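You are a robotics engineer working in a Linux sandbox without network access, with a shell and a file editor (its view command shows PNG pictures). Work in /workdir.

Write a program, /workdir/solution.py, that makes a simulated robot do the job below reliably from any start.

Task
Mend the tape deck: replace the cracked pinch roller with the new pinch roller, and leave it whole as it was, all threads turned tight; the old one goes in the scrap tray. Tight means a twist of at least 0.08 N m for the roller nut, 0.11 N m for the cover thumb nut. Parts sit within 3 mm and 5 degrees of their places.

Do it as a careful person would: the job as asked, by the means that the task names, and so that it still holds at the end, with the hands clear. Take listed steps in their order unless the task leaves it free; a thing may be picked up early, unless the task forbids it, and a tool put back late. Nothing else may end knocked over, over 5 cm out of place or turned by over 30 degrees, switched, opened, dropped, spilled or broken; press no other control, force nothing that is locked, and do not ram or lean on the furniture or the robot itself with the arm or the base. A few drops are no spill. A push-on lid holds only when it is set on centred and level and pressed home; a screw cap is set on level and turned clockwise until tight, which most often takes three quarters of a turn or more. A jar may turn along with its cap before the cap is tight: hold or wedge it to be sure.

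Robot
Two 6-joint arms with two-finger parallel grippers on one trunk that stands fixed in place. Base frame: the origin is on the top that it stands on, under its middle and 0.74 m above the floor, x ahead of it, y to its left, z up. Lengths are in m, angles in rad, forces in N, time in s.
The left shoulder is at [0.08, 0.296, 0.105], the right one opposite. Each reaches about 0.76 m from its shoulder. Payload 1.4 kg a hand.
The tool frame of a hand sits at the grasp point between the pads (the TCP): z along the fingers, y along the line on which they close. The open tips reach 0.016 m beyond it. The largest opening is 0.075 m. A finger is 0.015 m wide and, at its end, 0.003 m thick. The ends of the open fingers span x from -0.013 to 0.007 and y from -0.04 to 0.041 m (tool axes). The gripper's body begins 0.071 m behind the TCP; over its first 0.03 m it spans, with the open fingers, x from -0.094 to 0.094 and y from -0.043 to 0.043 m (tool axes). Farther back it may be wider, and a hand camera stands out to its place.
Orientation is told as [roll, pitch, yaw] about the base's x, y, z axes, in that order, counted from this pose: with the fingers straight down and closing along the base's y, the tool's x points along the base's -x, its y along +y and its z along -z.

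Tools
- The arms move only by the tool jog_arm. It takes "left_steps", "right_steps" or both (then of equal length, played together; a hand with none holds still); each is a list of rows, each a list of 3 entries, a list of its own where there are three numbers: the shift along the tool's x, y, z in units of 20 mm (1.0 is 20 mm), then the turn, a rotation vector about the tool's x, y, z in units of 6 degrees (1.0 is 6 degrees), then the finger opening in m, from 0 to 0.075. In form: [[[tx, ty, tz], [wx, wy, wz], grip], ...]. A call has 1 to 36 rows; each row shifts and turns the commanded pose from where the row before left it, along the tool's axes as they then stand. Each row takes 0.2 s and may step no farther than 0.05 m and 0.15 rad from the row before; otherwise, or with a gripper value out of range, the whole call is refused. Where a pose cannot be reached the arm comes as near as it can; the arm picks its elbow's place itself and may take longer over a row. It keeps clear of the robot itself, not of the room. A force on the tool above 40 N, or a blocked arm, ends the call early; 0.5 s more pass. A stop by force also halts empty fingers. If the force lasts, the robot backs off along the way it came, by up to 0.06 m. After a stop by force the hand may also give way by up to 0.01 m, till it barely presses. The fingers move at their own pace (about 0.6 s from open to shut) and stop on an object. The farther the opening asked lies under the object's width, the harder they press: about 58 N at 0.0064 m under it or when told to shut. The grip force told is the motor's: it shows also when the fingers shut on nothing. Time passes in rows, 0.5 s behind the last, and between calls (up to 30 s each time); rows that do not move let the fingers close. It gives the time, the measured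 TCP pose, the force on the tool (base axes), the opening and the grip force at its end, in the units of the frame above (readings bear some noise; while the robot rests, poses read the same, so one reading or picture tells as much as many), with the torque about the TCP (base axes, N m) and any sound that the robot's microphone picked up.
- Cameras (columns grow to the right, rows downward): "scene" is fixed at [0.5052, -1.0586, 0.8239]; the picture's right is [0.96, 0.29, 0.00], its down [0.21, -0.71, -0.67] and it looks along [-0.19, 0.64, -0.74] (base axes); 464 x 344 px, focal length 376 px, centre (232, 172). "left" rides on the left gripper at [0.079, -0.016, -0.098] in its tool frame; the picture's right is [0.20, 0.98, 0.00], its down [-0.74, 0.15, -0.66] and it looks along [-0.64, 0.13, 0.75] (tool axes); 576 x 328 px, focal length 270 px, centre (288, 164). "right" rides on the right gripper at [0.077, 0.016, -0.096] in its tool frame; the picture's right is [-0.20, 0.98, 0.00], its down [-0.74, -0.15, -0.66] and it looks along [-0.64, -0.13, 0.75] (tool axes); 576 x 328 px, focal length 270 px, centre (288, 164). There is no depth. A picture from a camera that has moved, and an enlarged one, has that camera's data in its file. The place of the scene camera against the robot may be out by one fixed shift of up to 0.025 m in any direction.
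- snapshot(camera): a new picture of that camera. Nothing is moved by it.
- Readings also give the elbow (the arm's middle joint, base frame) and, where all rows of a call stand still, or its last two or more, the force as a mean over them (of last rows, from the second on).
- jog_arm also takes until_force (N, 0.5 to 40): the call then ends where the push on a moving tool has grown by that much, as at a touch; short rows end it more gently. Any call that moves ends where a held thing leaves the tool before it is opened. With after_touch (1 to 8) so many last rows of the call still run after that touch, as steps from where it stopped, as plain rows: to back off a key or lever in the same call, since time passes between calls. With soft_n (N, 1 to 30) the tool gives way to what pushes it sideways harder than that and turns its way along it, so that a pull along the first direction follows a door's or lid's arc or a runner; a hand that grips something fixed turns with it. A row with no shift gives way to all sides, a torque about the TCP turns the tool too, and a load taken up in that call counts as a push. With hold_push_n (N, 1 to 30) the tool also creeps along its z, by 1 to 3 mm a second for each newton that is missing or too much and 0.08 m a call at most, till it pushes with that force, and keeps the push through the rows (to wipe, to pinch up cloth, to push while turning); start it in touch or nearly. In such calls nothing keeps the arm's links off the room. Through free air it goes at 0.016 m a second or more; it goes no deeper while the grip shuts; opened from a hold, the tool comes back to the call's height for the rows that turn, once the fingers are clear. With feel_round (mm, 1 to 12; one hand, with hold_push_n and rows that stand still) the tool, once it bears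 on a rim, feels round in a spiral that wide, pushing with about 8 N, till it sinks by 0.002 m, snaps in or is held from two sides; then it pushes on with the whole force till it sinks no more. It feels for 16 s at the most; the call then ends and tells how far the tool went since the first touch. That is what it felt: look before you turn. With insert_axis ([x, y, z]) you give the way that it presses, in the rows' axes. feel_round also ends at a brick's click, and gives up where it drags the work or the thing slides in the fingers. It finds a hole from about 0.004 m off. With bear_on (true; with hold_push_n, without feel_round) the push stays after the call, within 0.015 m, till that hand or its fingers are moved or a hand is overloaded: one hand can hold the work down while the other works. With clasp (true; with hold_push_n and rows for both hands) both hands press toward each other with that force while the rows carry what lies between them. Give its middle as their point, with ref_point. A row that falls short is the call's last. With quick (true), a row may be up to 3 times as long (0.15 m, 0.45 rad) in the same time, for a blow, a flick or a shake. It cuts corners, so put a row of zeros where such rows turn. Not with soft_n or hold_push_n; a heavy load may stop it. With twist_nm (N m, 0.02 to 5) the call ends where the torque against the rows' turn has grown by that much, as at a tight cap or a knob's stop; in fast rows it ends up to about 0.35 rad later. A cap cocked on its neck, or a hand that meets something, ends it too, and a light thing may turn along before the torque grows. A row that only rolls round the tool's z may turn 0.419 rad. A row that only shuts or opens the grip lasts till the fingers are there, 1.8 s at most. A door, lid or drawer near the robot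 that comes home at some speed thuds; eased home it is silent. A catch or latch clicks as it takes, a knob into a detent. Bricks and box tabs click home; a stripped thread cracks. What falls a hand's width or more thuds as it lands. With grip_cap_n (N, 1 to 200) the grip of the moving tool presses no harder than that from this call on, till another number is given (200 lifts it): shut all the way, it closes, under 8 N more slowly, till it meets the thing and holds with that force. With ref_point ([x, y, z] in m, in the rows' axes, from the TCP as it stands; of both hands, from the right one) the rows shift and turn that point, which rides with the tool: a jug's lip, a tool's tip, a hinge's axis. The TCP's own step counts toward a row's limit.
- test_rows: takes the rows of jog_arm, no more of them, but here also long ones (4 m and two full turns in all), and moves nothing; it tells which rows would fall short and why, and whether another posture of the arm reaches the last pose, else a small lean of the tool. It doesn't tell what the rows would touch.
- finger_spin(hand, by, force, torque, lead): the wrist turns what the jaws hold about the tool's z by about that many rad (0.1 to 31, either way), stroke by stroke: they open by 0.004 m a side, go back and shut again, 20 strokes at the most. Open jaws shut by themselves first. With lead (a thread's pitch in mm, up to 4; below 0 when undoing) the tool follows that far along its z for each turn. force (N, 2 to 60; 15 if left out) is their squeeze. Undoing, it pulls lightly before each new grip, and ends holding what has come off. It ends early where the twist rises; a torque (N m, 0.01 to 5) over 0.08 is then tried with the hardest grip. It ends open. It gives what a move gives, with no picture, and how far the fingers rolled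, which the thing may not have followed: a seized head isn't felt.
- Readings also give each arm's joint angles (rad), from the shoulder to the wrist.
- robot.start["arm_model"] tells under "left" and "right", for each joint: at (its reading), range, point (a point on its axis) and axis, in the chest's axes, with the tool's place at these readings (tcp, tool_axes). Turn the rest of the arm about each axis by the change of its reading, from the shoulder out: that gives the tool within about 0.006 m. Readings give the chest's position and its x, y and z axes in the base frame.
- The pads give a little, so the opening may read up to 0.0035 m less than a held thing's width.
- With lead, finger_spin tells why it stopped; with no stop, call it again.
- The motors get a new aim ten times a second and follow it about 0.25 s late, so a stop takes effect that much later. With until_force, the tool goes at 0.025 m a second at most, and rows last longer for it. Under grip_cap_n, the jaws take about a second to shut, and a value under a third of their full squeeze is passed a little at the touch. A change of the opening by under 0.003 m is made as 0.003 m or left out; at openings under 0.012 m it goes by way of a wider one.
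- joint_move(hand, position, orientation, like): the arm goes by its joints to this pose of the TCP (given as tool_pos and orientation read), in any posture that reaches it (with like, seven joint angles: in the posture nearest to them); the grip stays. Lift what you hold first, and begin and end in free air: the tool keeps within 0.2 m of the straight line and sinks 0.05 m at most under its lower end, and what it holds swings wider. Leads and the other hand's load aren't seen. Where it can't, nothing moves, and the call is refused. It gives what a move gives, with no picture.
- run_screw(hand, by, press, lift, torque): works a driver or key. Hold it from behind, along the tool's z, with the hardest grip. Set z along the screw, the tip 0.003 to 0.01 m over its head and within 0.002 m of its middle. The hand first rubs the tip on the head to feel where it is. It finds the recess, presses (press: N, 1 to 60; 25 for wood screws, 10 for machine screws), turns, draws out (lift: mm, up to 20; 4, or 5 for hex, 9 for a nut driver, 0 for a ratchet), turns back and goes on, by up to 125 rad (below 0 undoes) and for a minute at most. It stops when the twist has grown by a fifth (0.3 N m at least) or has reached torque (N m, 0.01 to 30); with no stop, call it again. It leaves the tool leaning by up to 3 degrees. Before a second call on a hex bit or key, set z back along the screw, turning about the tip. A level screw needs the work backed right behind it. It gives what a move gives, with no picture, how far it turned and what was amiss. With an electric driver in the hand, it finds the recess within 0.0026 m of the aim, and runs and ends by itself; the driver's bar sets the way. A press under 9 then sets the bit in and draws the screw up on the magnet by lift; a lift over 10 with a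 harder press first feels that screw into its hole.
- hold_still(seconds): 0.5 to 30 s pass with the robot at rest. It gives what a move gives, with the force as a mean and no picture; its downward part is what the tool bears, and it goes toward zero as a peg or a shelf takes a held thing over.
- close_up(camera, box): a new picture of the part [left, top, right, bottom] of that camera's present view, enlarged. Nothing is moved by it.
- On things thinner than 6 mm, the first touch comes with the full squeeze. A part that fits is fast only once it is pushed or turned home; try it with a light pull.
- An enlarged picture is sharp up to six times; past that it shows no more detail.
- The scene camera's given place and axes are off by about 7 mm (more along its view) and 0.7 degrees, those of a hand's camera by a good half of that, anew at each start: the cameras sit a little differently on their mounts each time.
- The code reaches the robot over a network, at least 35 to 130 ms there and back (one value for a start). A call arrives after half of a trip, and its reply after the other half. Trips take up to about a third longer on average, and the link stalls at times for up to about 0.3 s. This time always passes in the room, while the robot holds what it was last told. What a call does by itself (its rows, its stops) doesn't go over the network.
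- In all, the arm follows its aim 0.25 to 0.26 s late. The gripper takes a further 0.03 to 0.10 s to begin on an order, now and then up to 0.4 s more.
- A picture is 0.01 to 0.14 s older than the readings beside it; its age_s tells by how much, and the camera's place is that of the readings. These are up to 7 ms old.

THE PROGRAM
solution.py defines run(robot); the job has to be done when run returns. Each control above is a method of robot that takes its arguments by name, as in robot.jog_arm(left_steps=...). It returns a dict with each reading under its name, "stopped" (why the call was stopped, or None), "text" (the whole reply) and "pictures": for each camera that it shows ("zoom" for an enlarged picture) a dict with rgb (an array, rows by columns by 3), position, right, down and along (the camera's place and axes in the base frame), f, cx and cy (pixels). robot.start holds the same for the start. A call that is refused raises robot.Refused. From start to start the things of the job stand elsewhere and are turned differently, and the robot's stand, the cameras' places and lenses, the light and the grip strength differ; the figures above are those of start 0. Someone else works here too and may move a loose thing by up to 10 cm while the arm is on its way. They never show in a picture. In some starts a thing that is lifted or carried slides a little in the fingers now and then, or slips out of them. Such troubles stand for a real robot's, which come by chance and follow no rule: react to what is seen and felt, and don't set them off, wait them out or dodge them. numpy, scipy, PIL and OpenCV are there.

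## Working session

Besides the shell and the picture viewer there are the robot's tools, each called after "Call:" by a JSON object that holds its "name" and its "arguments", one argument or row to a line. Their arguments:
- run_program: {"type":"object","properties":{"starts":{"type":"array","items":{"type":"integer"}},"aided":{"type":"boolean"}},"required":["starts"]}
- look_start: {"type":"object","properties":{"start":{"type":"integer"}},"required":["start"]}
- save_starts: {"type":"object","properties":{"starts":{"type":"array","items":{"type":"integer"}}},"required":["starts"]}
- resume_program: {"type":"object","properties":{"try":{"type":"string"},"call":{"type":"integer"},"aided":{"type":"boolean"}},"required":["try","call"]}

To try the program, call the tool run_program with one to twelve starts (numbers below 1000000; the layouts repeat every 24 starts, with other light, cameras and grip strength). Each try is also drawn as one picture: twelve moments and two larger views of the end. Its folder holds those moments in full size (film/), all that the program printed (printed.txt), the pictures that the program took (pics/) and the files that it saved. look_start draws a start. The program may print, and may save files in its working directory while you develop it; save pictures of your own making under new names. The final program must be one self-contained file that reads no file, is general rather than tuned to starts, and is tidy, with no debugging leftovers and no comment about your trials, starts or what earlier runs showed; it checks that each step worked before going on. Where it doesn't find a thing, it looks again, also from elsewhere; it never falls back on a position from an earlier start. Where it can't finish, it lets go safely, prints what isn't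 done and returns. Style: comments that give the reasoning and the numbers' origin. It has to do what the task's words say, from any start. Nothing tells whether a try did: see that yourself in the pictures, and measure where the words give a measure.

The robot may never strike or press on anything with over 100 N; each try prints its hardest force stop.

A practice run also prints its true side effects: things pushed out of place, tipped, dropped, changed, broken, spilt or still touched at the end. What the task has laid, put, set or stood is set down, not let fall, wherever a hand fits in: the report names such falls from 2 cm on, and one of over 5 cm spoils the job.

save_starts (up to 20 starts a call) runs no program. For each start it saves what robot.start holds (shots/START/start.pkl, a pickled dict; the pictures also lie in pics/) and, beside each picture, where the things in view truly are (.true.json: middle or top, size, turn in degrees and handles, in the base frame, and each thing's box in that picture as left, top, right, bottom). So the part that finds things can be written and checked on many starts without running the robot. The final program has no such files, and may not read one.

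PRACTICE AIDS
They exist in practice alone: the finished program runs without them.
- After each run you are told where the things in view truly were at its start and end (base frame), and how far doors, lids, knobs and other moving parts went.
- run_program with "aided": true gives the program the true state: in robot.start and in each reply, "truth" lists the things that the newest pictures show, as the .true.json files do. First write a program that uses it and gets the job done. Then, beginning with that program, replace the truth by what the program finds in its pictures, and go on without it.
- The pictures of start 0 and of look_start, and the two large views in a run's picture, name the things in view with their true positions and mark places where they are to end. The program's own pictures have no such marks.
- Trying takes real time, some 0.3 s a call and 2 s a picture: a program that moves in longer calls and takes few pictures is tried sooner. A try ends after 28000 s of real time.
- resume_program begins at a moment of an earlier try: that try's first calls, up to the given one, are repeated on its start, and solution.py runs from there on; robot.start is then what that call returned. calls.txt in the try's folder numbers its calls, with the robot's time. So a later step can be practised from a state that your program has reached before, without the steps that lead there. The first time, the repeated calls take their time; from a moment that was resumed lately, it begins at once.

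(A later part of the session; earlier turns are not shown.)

```bash
cd /workdir && cat src/60_job.py
```

```text
# ---------------------------------------------------------------- handling things

class Hand:
    """Finds, takes, carries and puts the parts."""
    TRAVEL = 0.155      # the TCP's height at which fingers and a held ring pass over the studs
    CEILING = 0.19      # higher up, the wrist is at its end and the hand leans
    # Places over the deck, with the wrist's roll in degrees, from which its edges show well.
    STATIONS = ((-0.07, 0, -50), (-0.07, 0, 50), (0.07, 0, 60), (0.07, 0, -50), (0, 0.09, -30))
    # Places over the deck and beside it from which the camera covers all that the arm can reach.
    LOOKOUTS = np.array([(-260, 70), (-240, 120), (-150, 60), (-70, 10), (-60, 110), (60, -10), (60, 110),
                         (150, 50), (130, -80), (0, -110)]) * MM

    def __init__(self, robot, cover, rings):
        self.robot, self.cover = robot, cover
        self.arm = Arm(robot)
        self.eyes = Eyes(robot, self.arm, cover, rings)
        self.carried = None
        self.tray = None
        self.shunned = []       # poses that the hand did not get to

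    # ------------------------------------------------------------ getting about

    def move(self, *poses, slack=0.0, **options):
        """A move that has to arrive, and to keep what it carries. Near its own body or a joint's
        end the robot may cut it short; it is then taken up again, slowly."""
        arm = self.arm
        played = arm.move(*poses, **options)
        for _ in range(2):
            if not played and not arm.reading['stopped']:
                played = arm.move(poses[-1], pace=6 * MM)
        self.check_hold()
        miss = np.linalg.norm((arm.pose() - poses[-1])[:3, 3])
        if miss > 6 * MM: show(arm, 'MISS', poses[-1])  # DEV
        # In free air the soft arm ends up to 11 mm off, and more when it is stretched out.
        if arm.reading['stopped'] or miss > max(slack, 11 * MM, 0.035 * arm.reach()):
            self.give_way(poses[-1])

    def give_way(self, target):
        """Stops pressing on what is in the way, rises a little, and shuns the target from now on."""
        arm = self.arm
        self.shunned.append(target)
        arm.goal = arm.joints.copy()
        arm.move(raised(arm.pose(), np.clip(self.CEILING - arm.pose()[2, 3], 0, 0.015)), pace=5 * MM)
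        raise Blocked('the hand is blocked')

    def check_hold(self):
        thing = self.carried
        if thing is not None and self.arm.opening < thing.span - 4 * MM:
            self.let_go()
            raise Lost(f'the {thing.name} is lost')

    def route(self, target):
        """Up, round the shoulder in an arc, so as to keep clear of the arm's own foot, and down."""
        arm = self.arm
        here, shoulder = arm.pose(arm.goal), arm.shoulder()
        height = max(self.TRAVEL, here[2, 3], target[2, 3])
        if np.linalg.norm(difference(target, here) / np.repeat([15 * MM, 10 * DEG], 3) * [1, 1, 0, 1, 1, 1]) < 1:
            height = max(here[2, 3], target[2, 3])
        ends = np.array([(np.linalg.norm((pose[:3, 3] - shoulder)[:2]), arm.easy_yaw(pose[:3, 3]),
                          wrapped(yaw_of(pose) - arm.easy_yaw(pose[:3, 3]))) for pose in (here, target)])
        count = int(np.max(np.abs(ends[1] - ends[0])[1:] / [25 * DEG, 100 * DEG])) + 1
        arc = [upright((*(shoulder[:2] + radius * np.array([np.cos(angle), np.sin(angle)])), height), angle + roll)
               for radius, angle, roll in np.linspace(*ends, count + 1)[1:-1]]
        return [raised(here, height - here[2, 3]), *arc, raised(target, height - target[2, 3]), target]

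    def travel(self, target, opening=None):
        """The fingers take a new opening only when they are up, clear of everything."""
        arm = self.arm
        up, *across, target = self.route(target)
        if up[2, 3] > arm.pose(arm.goal)[2, 3] + 3 * MM:
            self.move(up, pace=0.015)
        arm.regain()
        arm.grip = opening or arm.grip
        # The long cover's ends would dip in a fast swing.
        self.move(*across, **({'pace': 0.015, 'spin': 0.13} if self.carried is self.cover else {}))
        arm.recentre()
        if target[2, 3] < across[-1][2, 3] - 1 * MM:
            self.move(target, pace=0.012)

    def visit(self, target, opening=None):
        """Travels to a pose that can be done without; tells whether it got there."""
        try:
            self.travel(target, opening)
        except Blocked:
            return False
        return True

    def station(self, x, y, roll, height=TRAVEL):
        point = np.array([x, y, height])
        return upright(point, self.arm.easy_yaw(point) + roll * DEG)

    def choose(self, poses, thing, floor, approach):
        """Of tool poses at a thing, the one with most room, up to 10 mm, from all that stands about
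        and from the robot itself; approach(pose) is where the hand comes from."""
        arm = self.arm
        foot = [drum(0, 0, 50, 0, 52), drum(0, 0, 36, 0, 100), drum(0, 0, 20, 0, 400)]      # the trunk
        foot += [corners + [*arm.kinematics.points[0][:2], 0]
                 for corners in (drum(0, 0, 42, 0, 70), drum(0, 0, 58, 70, 140))]           # the shoulder
        around = [*OBSTACLES, *self.eyes.solids(but=thing), *(apply(inverse(arm.deck), corners) for corners in foot)]
        around = [Solid(corners) for corners in around if corners[:, 2].max() > floor + 3 * MM]
        hand = [Solid(corners) for corners in hand_bodies(thing.opening)]

        def cost(pose):
            """Leaning and rolling count against a pose, and so does having been blocked near it."""
            roll = wrapped(yaw_of(pose) - arm.easy_yaw(pose[:3, 3]))
            blocked = sum(np.linalg.norm(difference(pose, other) / np.repeat([0.05, 25 * DEG], 3)) < 1
                          for other in self.shunned)
            return ((0.15 * lean_of(pose) + 0.005 * abs(roll)) / DEG + 10 * blocked) * MM

        def room(pose, least):
            """The slower checks are left out once the room is known to be under the least."""
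            gap = min(part.gap(at, solid) for at in (pose, approach(pose)) for part in hand for solid in around)
            if gap < least or np.linalg.norm(difference(arm.reached(pose), pose)[3:]) > 2 * DEG:
                return -1
            return min(gap, arm.leeway([*self.route(approach(pose)), pose]) + 2 * MM)

        best, merit = None, -1
        for pose in sorted(poses, key=cost):
            least = max(merit + cost(pose), -1 * MM)
            if least < 10 * MM and (found := room(pose, least)) > least:
                best, merit = pose, found - cost(pose)
        if best is None:
            raise Cramped(f'the hand has no room at the {thing.name}')
        log('chose room %.0f lean %.0f roll %.0f' % ((merit + cost(best)) / MM, lean_of(best) / DEG, wrapped(yaw_of(best) - arm.easy_yaw(best[:3, 3])) / DEG))  # DEV
        return best

    def yaws_at(self, point):
        return self.arm.easy_yaw(point) + np.arange(-110, 111, 10) * DEG

    # ------------------------------------------------------------ finding

    def find_deck(self):
        """Till the wrist's offsets are known, the hand stays 10 mm higher than it travels later."""
        arm, eyes, height = self.arm, self.eyes, self.TRAVEL + 0.01
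        arm.grip = WIDE
        arm.move(raised(arm.pose(), height - arm.pose()[2, 3]))
        for _ in range(3):
            scene, middle = eyes.snapshot('scene'), np.r_[arm.kinematics.points[0][:2] + [0.2, 0], 0.071]
            top = TopView(scene, inverse(scene.camera), middle, 0.7, 5 * MM)
            score, pose = top.find(DECK_PLAN, np.arange(0, 360, 4) * DEG)
            if score > 0.4:
                arm.deck = raised(pose, -pose[2, 3])
                # Over something dark a fingertip does not show; it is then looked at from elsewhere.
                poses = [self.station(*station, height) for station in ((0, 0, 0), *self.STATIONS)]
                if (any(self.visit(pose) and eyes.fit_fingers() for pose in poses)
                        and self.visit(poses[0]) and eyes.catch_deck(700)):
                    return
            # The arm may be hiding the deck: swing it aside and look again.
            arm.follow(np.linspace(arm.goal, [-1.2, *arm.goal[1:]], 15))
        raise Failure('the tape deck was not found')

    def calibrate(self):
        """Pictures from poses that differ in place and roll tell the joints' offsets."""
        seen = sum(self.visit(self.station(*station)) and self.eyes.catch_deck(30) for station in self.STATIONS)
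        log('offsets', self.arm.offsets / DEG)  # DEV
        if seen < 3:
            raise Failure('the deck is not seen well enough to work on it')

    def survey(self, near):
        """Takes pictures from one lookout after another, first those that face a point.
        Gives the middle of what each shows."""
        arm, views = self.arm, []
        for point in np.c_[self.LOOKOUTS, np.full(len(self.LOOKOUTS), self.TRAVEL)]:
            for yaw in arm.easy_yaw(point) + np.array([-40, 15, 70]) * DEG:
                views.append((point[:2] + 0.04 * np.array([np.cos(yaw), np.sin(yaw)]), upright(point, yaw)))
        for middle, pose in sorted(views, key=lambda view: np.linalg.norm(view[0] - near[:2])):
            opening = None if self.carried else 0.004       # shut fingers hide least
            if arm.leeway(self.route(pose)) > 0 and self.visit(pose, opening):
                self.eyes.look()
                yield middle

    def hunt(self, thing):
        """Looks for a thing on all that it may stand on. What has been seen before may have fallen:
        back on its pin, or over."""
        eyes, fallen = self.eyes, thing.place is not None
        log('HUNT', thing.name)  # DEV
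        # What has not been seen yet is sought on the arm's own side of the deck first.
        near, thing.askew = thing.place[:3, 3].copy() if fallen else np.array([-0.3, 0.08, 0]), False
        if fallen and self.visit(upright((*thing.home[:2], self.TRAVEL), 90 * DEG), WIDE):
            eyes.look()
            gauged = eyes.gauge(thing, thing.pin_heights())
            if eyes.examine(thing, [level((*thing.home[:2], height)) for height in thing.pin_heights()]) or gauged:
                return
        for middle in self.survey(near):
            finds = eyes.search_floors(thing, middle)
            for score, pose in finds:
                if score > 0.5:
                    # By its top alone, one ring may pass for another that stands farther off.
                    sure = eyes.measure(thing, pose, least_share=0.75 if fallen else 0.55)
                    if fallen and eyes.examine(thing, [pose]) or sure:
                        return
            if thing is self.cover:
                spots = [[eyes.nearer(finds[0][1], height) for height in (0, 0.012, 0.024, 0.036)]]
            else:
                spots = [[spot] for spot in eyes.suspects(thing, middle)] if fallen else []
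            if any(eyes.examine(thing, some) for some in spots):
                return
        raise Failure(f'the {thing.name} was not found')

    def find_tray(self):
        """The far side of the deck from the arm is searched first."""
        for middle in self.survey(np.array([0.3, 0.05]) if self.tray is None else self.tray[:2, 3]):
            score, pose = self.eyes.search_tray(middle, 0.3)
            if score > 1.2:
                self.tray = pose
                return
        raise Failure('the scrap tray was not found')

    def sight(self, thing, reach=0.012):
        """Finds a thing near its place in the latest picture. If it is half hidden, the grip will tell."""
        score, pose = (1, thing.place) if thing.askew else self.eyes.search(thing, thing.place[:3, 3], reach)
        if not (score > 0.25 and self.eyes.measure(thing, pose) or thing.askew or self.eyes.screened(thing)):
            raise Lost(f'the {thing.name} is lost')

    # ------------------------------------------------------------ taking

    def grasp(self, thing, yaw, lean=0.0):
        """The tool's pose for gripping. Leant about its closing line, the pads stay upright. They pinch
        10 mm beyond the TCP, and reach 7 mm below the thing's middle, but not down to its floor."""
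        tool, middle = leaning(yaw, lean), apply(thing.place, thing.middle)
        bottom = max(thing.corners()[:, 2].min() + 1.8 * MM, middle[2] - 7 * MM)
        lowest = apply(tool, np.vstack([FINGER_OUTER, FINGER_INNER]) * MM)[:, 2].min()
        return frame((*(middle - apply(tool, (0, 0, 0.01)))[:2], bottom - lowest), tool[:3, :3])

    def short_of(self, thing, grasp, room=0.018):
        """The hand drawn back from a grasp past the thing's top; 18 mm past it, the fingers do not hide it."""
        return backed(grasp, min(np.ptp(thing.corners()[:, 2]), thing.width) + room)

    def square_lean(self, thing, yaw):
        """The lean at which the fingers point most squarely at a thing's top."""
        ahead, _, up = apply(level((0, 0, 0), -yaw), thing.place[:3, 2])
        return np.clip(np.arctan2(ahead, up), -40 * DEG, 40 * DEG)

    def choose_grip(self, ring):
        """The yaw and the lean for gripping a ring across its rim or, on edge, by its faces. Where room
        is short, the fingers open less. On the cover, a ring that lies over is taken as near as can
        be from its top's side."""
        middle = apply(ring.place, ring.middle)
        yaws = self.yaws_at(middle)
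        share = np.abs(ring.place[1, 2] * np.cos(yaws) - ring.place[0, 2] * np.sin(yaws))   # its axis along the closing line
        rim, faces = yaws[share < np.sin(12 * DEG)], yaws[share > np.cos(15 * DEG)]
        leans = np.array([0, 15, -15, 30, -30, -40]) * DEG
        sets = [(span, gap, list(product(some, leans)))
                for gap in (15 * MM, 7 * MM) for span, some in ((ring.width, rim), (ring.height, faces))]
        if ring.askew and np.linalg.norm(middle - self.cover.top()) < 0.03:
            sets.insert(0, (ring.width, 15 * MM, [(yaw, self.square_lean(ring, yaw)) for yaw in rim]))
        for span, gap, ways in sets:
            ring.grip_across(span, gap)
            poses = [self.grasp(ring, *way) for way in ways]
            with suppress(Cramped):
                best = self.choose(poses, ring, ring.corners()[:, 2].min(), lambda pose: self.short_of(ring, pose))
                return next(way for way, pose in zip(ways, poses) if pose is best)
        raise Cramped(f'the hand has no room at the {ring.name}')

    def reach_for(self, thing, yaw=None):
        """Brings the open fingers round a thing, at the yaw or else wherever there is room."""
        def way():
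            if thing is self.cover:
                return heading(thing.place), self.square_lean(thing, heading(thing.place)) * thing.askew
            return chosen

        thing.grip_across(thing.width)
        chosen = self.choose_grip(thing) if yaw is None and thing is not self.cover else (yaw, 0.0)
        self.travel(self.short_of(thing, self.grasp(thing, *way())), thing.opening)
< truncated lines 267-330 >
...verhangs_pin(pose) or pose[2, 3] > thing.clear - 4 * MM:
                return
            self.slide(thing.clear, pace=(5 if thing is self.cover else 2.5) * MM)
        self.release()
        raise Lost(f'the {thing.name} sticks on its pin')

    # ------------------------------------------------------------ putting

    def let_go(self):
        thing = self.carried
        pose = self.eyes.pose_of(thing)
        thing.place = pose if thing.askew else level(pose[:3, 3], heading(pose))
        thing.held, self.carried = None, None

    def release(self):
        opening = self.carried.opening
        self.let_go()
        self.arm.set_grip(opening)

    def lowered(self, pose, floor):
        """The pose at the height where the carried thing or a finger touches the floor."""
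        corners = np.vstack([apply(self.carried.held, self.carried.solid), *hand_solids(self.arm.opening)[1:]])
        return raised(pose, floor - apply(pose, corners)[:, 2].min())

    def stand_up(self):
        """Lays a ring that was taken askew on the cover, where the hand has room to lean 45 degrees either
        way. So it goes from its top onto its edge, and from there onto its foot; the last 12 degrees it falls."""
        ring, stand = self.carried, self.cover.top()
        slant = np.arctan2(-ring.held[0, 2], -ring.held[2, 2])
        if not ring.BOSS:
            slant = wrapped(2 * slant) / 2
        aim = np.sign(slant) * 90 * DEG * np.ceil((abs(slant) - 57 * DEG) / (90 * DEG))
        # Rolled aside, the wrist can lean the hand both ways. A ring that is held by its faces is laid for that.
        lean, rolls = np.clip(aim - slant, -45 * DEG, 45 * DEG), (70, 80, 90, 100, 110)
        if ring.span != ring.width:
            lean, rolls = 0, (0, 10, 20)
        ways = [leaning(self.arm.easy_yaw(stand) + side * roll * DEG, lean) for side in (-1, 1) for roll in rolls]
        ways = [self.lowered(frame(stand - apply(way @ ring.held, ring.middle)) @ way, stand[2]) for way in ways]
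        pose = self.choose(ways, ring, stand[2], lambda pose: raised(pose, 0.02))
        self.travel(raised(pose, 0.012))
        self.eyes.look()
        self.move(raised(pose, -4 * MM), slack=0.02, pace=3 * MM)
        show(self.arm, 'laid', pose, 'slant %.0f lean %.0f' % (slant / DEG, lean / DEG))  # DEV
        self.release()
        self.move(raised(pose, 0.035), pace=8 * MM)
        self.travel(upright(stand + [0, 0, 0.06], yaw_of(pose)), WIDE)
        self.eyes.look()
        if not self.eyes.examine(ring, [level(stand)]):
            raise Lost(f'the {ring.name} is lost')

    def set_down(self):
        """Stands the carried thing on its berth."""
        thing = self.carried
        if thing.askew and thing is not self.cover:
            return self.stand_up()
        point, yaw, thing.askew = thing.berth, thing.berth_yaw, False
        if yaw is None:
            ways = [self.holding_at(point, yaw) for yaw in self.yaws_at(point)]
            yaw = heading(self.choose(ways, thing, point[2], lambda pose: raised(pose, 0.03)) @ thing.held)
        self.travel(self.holding_at(point + [0, 0, 0.012], yaw))
        self.eyes.look(refit=True)
        self.eyes.measure_held(thing)
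        # 3 mm past the surface presses with about 2 N.
        self.move(self.holding_at(point - [0, 0, 3 * MM], yaw), slack=0.03, pace=3 * MM)
        show(self.arm, 'down', None, (self.eyes.pose_of(thing)[:3, 3] - point) / MM)  # DEV
        self.release()
        thing.place[2, 3] = point[2]
        self.eyes.look()
        self.sight(thing)

    def line_up(self, target):
        """Looks and trims in turn till a picture shows the carried thing at the target."""
        thing = self.carried
        for _ in range(5):
            self.eyes.look()
            self.eyes.measure_held(thing)
            error = difference(target, self.eyes.pose_of(thing))
            log('  lined', error[:3] / MM, (error[3:] / DEG).round(1))  # DEV
            if np.linalg.norm(error[:2]) < 0.55 * MM and abs(error[2]) < 1.2 * MM and abs(error[5]) < thing.yaw_within:
                return
            self.arm.trim(target, thing.held, 0.35 * MM, 0.7 * thing.yaw_within)
            self.check_hold()

    def put_on(self, yaw):
        """Lowers the carried thing over its pin. The tip's chamfer catches a miss of 1.2 mm;
        where the thing lands on the tip all the same, it is lifted and tried round about."""
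        arm, thing = self.arm, self.carried
        self.travel(self.holding_at((*thing.home[:2], thing.clear + 2 * MM), yaw))
        self.eyes.look(refit=True)
        self.eyes.measure_held(thing)
        ring = [1.2 * MM * np.array([np.cos(angle), np.sin(angle)]) for angle in np.arange(6) * 140 * DEG]
        for miss in [0, 0, *ring]:
            over = np.r_[thing.home[:2] + miss, thing.tip + 2 * MM]
            self.move(self.holding_at(over, yaw), pace=4 * MM)
            # The shoulder alone moves the hand on an arc, which strays on the way down to the tip.
            stray = (arm.pose(arm.sinking(2.5 * MM)) @ thing.held - arm.pose() @ thing.held)[:3, 3] * [1, 1, 0]
            self.line_up(level(over - stray, yaw))
            depth = self.eyes.pose_of(thing)[2, 3] - thing.tip + 5 * MM
            arm.follow(np.linspace(arm.joints, arm.sinking(depth), 6)[1:])
            self.check_hold()
            show(arm, 'sunk', None, (self.eyes.pose_of(thing)[:3, 3] - (*thing.home[:2], thing.tip)) / MM)  # DEV
            if self.eyes.pose_of(thing)[2, 3] < thing.tip - 1.3 * MM:
                if any(self.slide(thing.rest - push * MM) < thing.rest + 1 * MM for push in (2, 4, 7)):
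                    self.release()
                    self.eyes.look()
                    if not self.eyes.gauge(thing, [thing.rest]):
                        raise Lost(f'the {thing.name} is lost')
                    return
            self.slide(thing.tip + 5 * MM)
        raise Blocked(f'the {thing.name} does not go on')

    def put_in_tray(self):
        """So far out the hand has to lean; rolled aside, it reaches farthest."""
        arm, eyes, thing = self.arm, self.eyes, self.carried
        for _ in range(4):
            point = self.tray[:3, 3] - 0.01 * level((0, 0, 0), arm.easy_yaw(self.tray[:3, 3]))[:3, 0]
            ways = [self.lowered(arm.reached(upright(point + [0, 0, 0.025], yaw)), TRAY_FLOOR) for yaw in self.yaws_at(point)]
            pose = self.choose(ways, thing, 0, lambda pose: raised(pose, 0.05))
            self.travel(raised(pose, 0.05))
            eyes.picture = eyes.snapshot()
            score, tray = eyes.search_tray(self.tray[:3, 3], 0.06)
            if score < 0.7:
                self.find_tray()
                continue
            moved, self.tray = np.linalg.norm(tray[:2, 3] - self.tray[:2, 3]), tray
            if moved < 0.015:
                self.move(raised(pose, -5 * MM), slack=0.025, pace=6 * MM)
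                show(arm, 'in tray', pose)  # DEV
                self.release()
                thing.place[2, 3] = TRAY_FLOOR
                self.move(raised(pose, 0.04), pace=0.012)
                eyes.picture = eyes.snapshot()
                return self.sight(thing, 0.04)
        raise Failure('the scrap tray does not stay in its place')

    def in_tray(self, thing):
        x, y, z = apply(inverse(self.tray), thing.place[:3, 3])
        return abs(x) < 0.055 and abs(y) < 0.04 and z < 0.012

    def shift(self, thing, put, arrived):
        """Takes a thing and puts it. If it has been moved or slips, it is sought and taken again.
        What was taken at a slant, or twice did not get there, is set down for a better grip."""
        lost, setbacks, trouble = thing.place is None, 0, f'the {thing.name} does not stay in its place'
        for _ in range(16):
            try:
                if lost:
                    self.hunt(thing)
                    lost = False
                if self.carried is None:
                    if arrived():
                        return
                    self.take(thing)
                    setbacks = 0
                if thing is self.cover or not thing.askew:
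                    self.draw_off()
                if setbacks % 3 == 2 or thing.askew or lean_of(inverse(thing.held)) > 8 * DEG:
                    self.set_down()
                else:
                    put()
            except Lost as error:
                log('LOST', __import__('traceback').format_exc()[-420:])  # DEV
                lost, setbacks, trouble = self.carried is None, setbacks + 1, error
        raise Failure(trouble)

    def retire(self):
        """Leaves what the hand still holds on its pin or its berth, and lifts the hand clear."""
        thing = self.carried
        if thing is not None:
            point = self.eyes.pose_of(thing)[:3, 3]
            if np.linalg.norm(point[:2] - thing.home[:2]) > 3 * MM or point[2] > thing.tip - 2 * MM:
                with suppress(Failure):
                    self.set_down()
        if self.carried is not None:
            self.release()
        here = self.arm.pose()
        self.arm.move(raised(here, max(self.CEILING - here[2, 3], 0)))

    # ------------------------------------------------------------ threads

    def stroke(self, nut, angle, spin=0.25, **options):
        """Turns the gripped nut about its stud, following the thread. Gives the turns that it made."""
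        arm, axis = self.arm, frame(nut.home)
        start = arm.pose()
        poses = [raised(axis @ level((0, 0, 0), turned) @ inverse(axis) @ start, nut.pitch * turned / (2 * np.pi))
                 for turned in ramp(angle, spin)]
        arm.move(*poses, pace=1, spin=1, **options)
        self.check_grip(nut)
        return (self.roll(nut, arm.pose()) - self.roll(nut, start)) / (2 * np.pi)

    def roll(self, nut, pose):
        """The hand's yaw at a stud, counted without a jump over the wrist's range."""
        middle = self.arm.easy_yaw(nut.home)
        return middle + wrapped(yaw_of(pose) - middle)

    def regrip(self, nut, yaw):
        """Opens and swings back to the yaw over the nut: in a fast swing the hand strays by 10 mm."""
        arm = self.arm
        arm.set_grip(nut.opening)
        arm.regain()
        now, lift, target = self.roll(nut, arm.pose()), nut.height + 2 * MM, self.grasp(nut, yaw)
        over = [raised(self.grasp(nut, now + turned), lift) for turned in (0, 0, *ramp(yaw - now, 0.42), yaw - now)]
        self.move(*over, *(raised(target, lift * share) for share in (0.5, 0.1, -0.1)), pace=1, spin=1)
        show(arm, 'back', target)  # DEV
        arm.recentre()
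        self.settle(target, 1.5 * MM, 10 * DEG)

    def comes_up(self):
        """A light pull: a nut in its thread rises by under 1 mm, a free one goes with the hand."""
        arm = self.arm
        start, joints = arm.pose(), arm.joints
        arm.follow(np.linspace(joints, arm.sinking(-7 * MM), 5)[1:])
        rise = arm.pose()[2, 3] - start[2, 3]
        show(arm, 'pull %.1f' % (rise / MM), start)  # DEV
        if rise < 1.8 * MM:
            arm.follow(joints[None])
        return rise >= 1.8 * MM

    def unscrew(self, nut):
        """Ends with the free nut in the fingers."""
        arm = self.arm
        yaw = arm.easy_yaw(nut.home)
        self.reach_for(nut, yaw)
        nut.place[:2, 3] = nut.home[:2]
        low, high = arm.roll_range(self.grasp(nut, 0)[:3, 3])
        turns = max((nut.place[2, 3] - nut.home[2]) / nut.pitch, 0)
        stops = 0
        for strokes in range(24):
            self.close_on(nut, 55 if strokes < 2 else 25)       # a tight nut would slip in a light grip
            if turns > nut.TURNS - 0.5:
                held = inverse(arm.pose()) @ level(nut.place[:3, 3], yaw)
                if self.comes_up():
                    nut.held, self.carried = held, nut
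                    return
            # Near the top, a nut that turns hard is a free one jammed on its stud. The wrist's own
            # friction may read as such a twist, so the limit is widened after each stop.
            limit = {'twist_nm': 0.15 + 0.06 * stops} if turns > nut.TURNS - 1.3 else {}
            turns += self.stroke(nut, high - yaw, **limit)
            stops += arm.reading['stopped'] is not None
            nut.place[2, 3] = min(nut.home[2] + nut.pitch * turns, nut.rest)
            show(arm, 'turned %.2f' % turns, self.grasp(nut, high))  # DEV
            yaw = low
            self.regrip(nut, yaw)
        raise Failure(f'the {nut.name} does not come off')

    def screw_on(self, nut):
        """Runs a nut that rests on its stud down, with a light press and a grip that slips before a
        thread takes harm, and tightens it. Tells whether it did, or else jammed or spun on top."""
        arm = self.arm
        low, high = arm.roll_range(self.grasp(nut, 0)[:3, 3])
        turns, stops = 0.0, 0
        self.regrip(nut, high)
        while turns < nut.TURNS + 3 and stops < 5:
            twist = 0.12 + 0.05 * min(stops, 2)
            self.close_on(nut, 160 * twist)         # the pads slip at 0.009 N m for each newton
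            turned = -self.stroke(nut, low - high, 0.15 if turns < 1 or stops else 0.25, press=2.5, twist_nm=twist)
            stopped = arm.reading['stopped'] is not None
            turns, stops = turns + turned, stops + stopped
            nut.place = level((*nut.home[:2], max(nut.place[2, 3] - nut.pitch * turned, nut.home[2])))
            show(arm, 'turned %.2f' % turns, self.grasp(nut, yaw_of(arm.pose())))  # DEV
            self.regrip(nut, high)
            self.eyes.look()
            seen = self.eyes.gauge(nut, [nut.place[2, 3]])
            nut.place[:2, 3] = nut.home[:2]
            log(truth(self.robot, nut.name[-9:]))  # DEV
            # The camera tells the height to 1.5 mm only: it is the twist that proves the seat.
            due = stopped and (turns > nut.TURNS - 0.3 or stops > 2) or turns > nut.TURNS + 1.2
            if due and nut.place[2, 3] < nut.home[2] + 2.5 * MM:
                if self.tighten(nut, low):
                    return True
                self.regrip(nut, high)
            elif seen and turns > 4 and nut.place[2, 3] > nut.rest - 1 * MM:
                break
        return False

    def tighten(self, nut, low):
        """The seat gives like a spring, by 0.012 N m a degree: the nut is turned on in small steps, down to
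        the yaw low, till it bears twice the twist that is asked, in two readings, for they err by 0.07 N m."""
        arm, twists = self.arm, [0]
        self.regrip(nut, arm.easy_yaw(nut.home) + 50 * DEG)
        self.close_on(nut, 45)
        while min(twists[-2:]) < 0.21 and self.roll(nut, arm.pose()) > low + 15 * DEG and len(twists) < 30:
            self.stroke(nut, -6 * DEG)
            twists.append(arm.reading['right_moment'][2])
            show(arm, 'wrench %.2f' % twists[-1], None, truth(self.robot, nut.name[-9:]))  # DEV
        arm.set_grip(nut.opening)
        return min(twists[-2:]) >= 0.21
```

```bash
cd /workdir && sed -n 255,335p src/60_job.py; cat src/65_steps.py; cat dev/harness.py dev/droplib.py dev/e20.py dev/e11.py dev/build.sh
```

```text
        raise Cramped(f'the hand has no room at the {ring.name}')

    def reach_for(self, thing, yaw=None):
        """Brings the open fingers round a thing, at the yaw or else wherever there is room."""
        def way():
            if thing is self.cover:
                return heading(thing.place), self.square_lean(thing, heading(thing.place)) * thing.askew
            return chosen

        thing.grip_across(thing.width)
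        chosen = self.choose_grip(thing) if yaw is None and thing is not self.cover else (yaw, 0.0)
        self.travel(self.short_of(thing, self.grasp(thing, *way())), thing.opening)
        self.eyes.look(refit=True)
        self.sight(thing)
        if not thing.askew:
            thing.place = level(thing.place[:3, 3], way()[0])
        target = self.grasp(thing, *way())
        above = self.short_of(thing, target, 2 * MM)
        if thing.opening < thing.span + 10 * MM:
            self.move(above, pace=0.008)
            self.settle(above, 0.7 * MM, 2 * thing.yaw_within)
        self.move(above, target, pace=0.008)
        if thing.place[2, 3] > 0.05:        # on the table the deck is too far to tell the pose better
            self.eyes.look()
        self.settle(target, 0.7 * MM, 2 * thing.yaw_within)
        show(self.arm, 'at ' + thing.name, target)  # DEV

    def settle(self, target, within, yaw_within):
        self.arm.trim(target, within=within, yaw_within=yaw_within)
        if np.linalg.norm((self.arm.pose() - target)[:3, 3]) > 4 * MM:
            self.give_way(target)

    def close_on(self, thing, force=25):
        self.arm.set_grip(0, grip_cap_n=force)
        self.check_grip(thing)

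    def check_grip(self, thing):
        if abs(self.arm.opening - thing.span) > 3.5 * MM:
            self.arm.set_grip(thing.opening)
            raise Lost(f'the {thing.name} is lost')

    def take(self, thing):
        """Grips a thing and notes how it sits in the hand, while it still stands level."""
        if isinstance(thing, Nut) and thing.on_pin():
            return self.unscrew(thing)
        # On the spindle, the capstan and the heads leave room for the fingers on one line only.
        self.reach_for(thing, 90 * DEG if thing.on_pin() and thing.home[2] < 0.09 else None)
        self.close_on(thing)
        if thing.place[2, 3] > 0.05:
            self.eyes.look()
        else:
            self.eyes.picture = self.eyes.snapshot()
        tool = self.arm.pose()
        thing.place[:2, 3] -= tool[:2, 1] * apply(inverse(tool) @ thing.place, thing.middle)[1]     # the fingers centre it
        self.eyes.measure(thing)
        thing.grip_across(thing.span)
        thing.held, self.carried = inverse(self.arm.pose()) @ thing.place, thing
        show(self.arm, 'holds', None, 'held', thing.held[:3, 3] / MM)  # DEV

    def holding_at(self, point, yaw):
        """The tool's pose that holds the carried thing level on the point."""
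        return level(point, yaw) @ inverse(self.carried.held)

    def slide(self, height, pace=2.5 * MM):
        """Moves the carried thing straight along its pin; gives the height that its underside got to."""
        here = self.eyes.pose_of(self.carried)
        self.move(self.holding_at((*here[:2, 3], height), heading(here)), slack=1, pace=pace, dither=0.7)
        show(self.arm, 'slid', None, (self.eyes.pose_of(self.carried)[:3, 3] - (*here[:2, 3], height)) / MM)  # DEV
        return self.eyes.pose_of(self.carried)[2, 3]

    def draw_off(self):
        """Lifts the carried thing off its pin, if that is under it."""
        thing = self.carried
        for _ in range(4):
            pose = self.eyes.pose_of(thing)
            if not thing.overhangs_pin(pose) or pose[2, 3] > thing.clear - 4 * MM:
                return
            self.slide(thing.clear, pace=(5 if thing is self.cover else 2.5) * MM)
        self.release()
        raise Lost(f'the {thing.name} sticks on its pin')



# ---------------------------------------------------------------- the job

class Job:
    """The steps of the leaflet. What comes off is parked on the deck, where its height is known."""

    def __init__(self, robot):
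        self.cover = Cover()
        self.left_nut = Nut('left thumb nut', (11.0, 2.7), 13, (*STUDS[0], 110), 123, (-66, 64), 0.8)
        self.right_nut = Nut('right thumb nut', (11.0, 2.7), 13, (*STUDS[1], 110), 123, (66, 64), 0.8)
        self.roller_nut = Nut('roller nut', (11.5, 3.3), 11.3, (*SPINDLE, 93.7), 102, (118, -14), 1.0)
        self.spacer = Ring('spacer', (10.5, 3.4), 6.8, (*SPINDLE, 86.6), 102, (120, 72))
        self.old_roller = Ring('cracked roller', (16, 8.1), 13, (*SPINDLE, 73.5), 102, (-125, -10))
        self.new_roller = Ring('new roller', (16, 8.1, 3.3), 13, (*SPINDLE, 73.5), 102, (-125, -10))
        self.new_roller.place = None
        self.hand = Hand(robot, self.cover, [self.left_nut, self.right_nut, self.roller_nut, self.spacer,
                                             self.old_roller, self.new_roller])

    def park(self, part):
        self.hand.shift(part, self.hand.set_down,
                        lambda: np.linalg.norm(part.place[:3, 3] - part.berth) < 0.015 and not part.askew)

    def scrap(self, part):
        self.hand.find_tray()
        self.hand.shift(part, self.hand.put_in_tray, lambda: self.hand.in_tray(part))

    def mount(self, part, yaw):
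        self.hand.shift(part, lambda: self.hand.put_on(yaw),
                        lambda: part.on_pin() and part.place[2, 3] < part.rest + 2.5 * MM)

    def fasten(self, nut):
        """A nut that does not run down is taken off, looked at and started anew."""
        hand = self.hand
        for _ in range(4):
            self.mount(nut, hand.arm.easy_yaw(nut.home) + 30 * DEG)
            with suppress(Lost):
                if hand.screw_on(nut):
                    return
                self.park(nut)
            hand.hunt(nut)
        raise Failure(f'the {nut.name} does not run down its thread')

    def steps(self):
        return [('find the deck', self.hand.find_deck),
                ('measure the arm against the deck', self.hand.calibrate),
                ('take off the left thumb nut', lambda: self.park(self.left_nut)),
                ('take off the right thumb nut', lambda: self.park(self.right_nut)),
                ('take off the cover', lambda: self.park(self.cover)),
                ('take off the roller nut', lambda: self.park(self.roller_nut)),
                ('take off the spacer', lambda: self.park(self.spacer)),
                ('put the cracked roller in the scrap tray', lambda: self.scrap(self.old_roller)),
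                ('put on the new roller', lambda: self.mount(self.new_roller, 90 * DEG)),
                ('put on the spacer', lambda: self.mount(self.spacer, 90 * DEG)),
                ('screw on the roller nut', lambda: self.fasten(self.roller_nut)),
                ('put on the cover', lambda: self.mount(self.cover, 0)),
                ('screw on the left thumb nut', lambda: self.fasten(self.left_nut)),
                ('screw on the right thumb nut', lambda: self.fasten(self.right_nut))]


def run(robot):
    job = Job(robot)
    steps = job.steps()
    try:
        while steps:
            steps[0][1]()
            del steps[0]
        print('The pinch roller is replaced, and all three nuts are tight.')
    except (Failure, robot.Refused) as trouble:
        print(f'Stopped: {trouble}. Not done:', '; '.join(name for name, _ in steps))
    with suppress(robot.Refused):
        job.hand.retire()


# ======== dev harness
import pickle, time, traceback
np.set_printoptions(precision=1, suppress=True, linewidth=250)
OUT=open('trace.txt','w')
class Rec:
    def __init__(s,r): s.r=r;s.start=r.start;s.Refused=r.Refused;s.log=[('start',{},r.start)];s.t=0;s.base=0
    def __getattr__(s,name):
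        def f(**k):
            r=getattr(s.r,name)(**k);s.t=r.get('time',s.t)
            s.log.append((name,k,dict(r,state=JOB and (JOB.hand.arm.pose(),JOB.hand.eyes.tool_view,JOB.hand.arm.opening))))
            ex={a:v for a,v in r.items() if not a.startswith(('left_','right_','chest','text','pictures','truth','time','right joints allow','taken','stopped in','stops so')) and v is not None and name not in('close_up','test_rows')}
            if ex: log('   !!',name,str(ex)[:250])
            return r
        return f
    def save(s): pickle.dump(s.log,open('log.pkl','wb'))
REC=None;JOB=None;T0=time.time()
def truth(robot,key='nut'):
    for n,k,r in robot.log[::-1]:
        if 'truth' in r: return [(t['name'][:9],t['centre'],t['yaw'],t['tilt']) for t in r['truth'] if key in t['name'] and 'centre' in t]
def log(*a): print(f'[{REC.base+len(REC.log)-1} {REC.t:.0f}s]',*a,file=OUT,flush=True)
def show(arm,tag,target=None,*more):
    P=arm.pose();r=arm.reading
    tilt=np.degrees(turn_vector(P[:3,:3]@upright((0,0,0),yaw_of(P))[:3,:3].T))[:2]
    log(tag,*(('p',P[:3,3]*1e3) if target is None else('err',difference(P,target)[:3]*1e3)),'yaw %.1f'%np.degrees(yaw_of(P)),'tilt',tilt,'F',*r['right_ft_force'],'M',*r['right_moment'],'w %.1f'%(arm.opening*1e3),r['right_grip_force'],*more)
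import io
class Pick(pickle.Pickler):
    def persistent_id(s,o):
        if o is REC: return 'robot'
        if isinstance(o,type) and o.__name__ in CLASSES: return o.__name__
class Unpick(pickle.Unpickler):
    def persistent_load(s,p): return REC if p=='robot' else globals()[p]
CLASSES='Job Arm Eyes Kinematics Ring Cover Nut Hand Picture'.split()
def savestate(name,job):
    with open(name+'.pkl','wb') as f: Pick(f).dump((job,REC.base+len(REC.log)-1))
    log('STATE',name,'real %.0f'%(time.time()-T0))
def loadstate(f):
    global JOB
    JOB,REC.base=Unpick(open('/workdir/runs/'+f+'.pkl','rb')).load();return JOB
def fresh(robot):
    global JOB
    JOB=Job(robot);return JOB
def dosteps(job,a=0,b=99):
    for i,(name,step) in list(enumerate(job.steps()))[a:b]:
        log('=====',i,name);step();savestate('s%d'%i,job)
def run(robot):
    global REC
    REC=Rec(robot)
    try: main(REC)
    except Exception:
        log(traceback.format_exc()[-900:]);print('EXC',traceback.format_exc().splitlines()[-1])
    finally: REC.save()
KEYS={'left thumb nut':'thumb nut','right thumb nut':'thumb nut','roller nut':'roller nut','spacer':'spacer','new roller':'new pinch','cracked roller':'cracked','head cover':'head cover'}
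def lies(robot,job,thing):
    r=robot.hold_still(seconds=1.5)
    return [(t['name'][:12],(apply(inverse(job.hand.arm.deck),t['centre'])*1e3).round().tolist(),t['tilt']) for t in r.get('truth',[]) if 'centre' in t and KEYS[thing.name] in t['name']]
def drop(robot,job,thing,rng,where=None,lean=None):
    H=job.hand;arm=H.arm
    if thing.place is None: H.hunt(thing)
    H.take(thing);H.draw_off()
    if lean_of(inverse(thing.held))>8*DEG:
        H.set_down();H.take(thing)
    if where is None:
        a=rng.uniform(0,1);where=thing.home[:2]*a+thing.berth[:2]*(1-a)+rng.normal(0,.012,2)
    z=H.TRAVEL if thing is not job.cover else .168
    yaw=arm.easy_yaw(np.r_[where,0])+rng.choice([-80,80])*DEG if thing is not job.cover else rng.uniform(0,90)*DEG
    if lean is None: lean=rng.choice([0,rng.uniform(-45,45)],p=[.3,.7])*DEG if thing is not job.cover else 0
    H.travel(frame(np.r_[where,z])@leaning(yaw,lean))
    H.release()
    log('DROP',thing.name,'at',np.array(where)*1e3,'lean %.0f'%(lean/DEG),'LIES',lies(robot,job,thing))
def trial(robot,job,thing,rng,**k):
    t=robot.t
    try:
        drop(robot,job,thing,rng,**k)
        job.hand.hunt(thing);job.park(thing)
        log('RECOVERED',thing.name,'%.0fs'%(robot.t-t),lies(robot,job,thing));return True
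    except Failure:
        log('FAILED',thing.name,traceback.format_exc()[-500:],lies(robot,job,thing))
        with suppress(Failure): job.hand.retire()
        return False
def main(robot):
    job=fresh(robot);rng=np.random.default_rng(int(robot.start['pictures']['scene']['rgb'].astype(int).sum()))
    def some(thing,n):
        for k in range(n):
            if not trial(robot,job,thing,rng): return False
        return True
    try:
        dosteps(job,0,7)
        some(job.roller_nut,2);some(job.spacer,2)
        dosteps(job,7,8)
        some(job.new_roller,2)
        some(job.cover,2)
    finally: job.hand.retire()
def main(robot):
    job=fresh(robot)
    try: dosteps(job)
    finally: job.hand.retire()
#!/bin/bash
cd /workdir; cat src/[0-6]*.py dev/harness.py "$@" > solution.py; python3 -m py_compile solution.py && echo built
```

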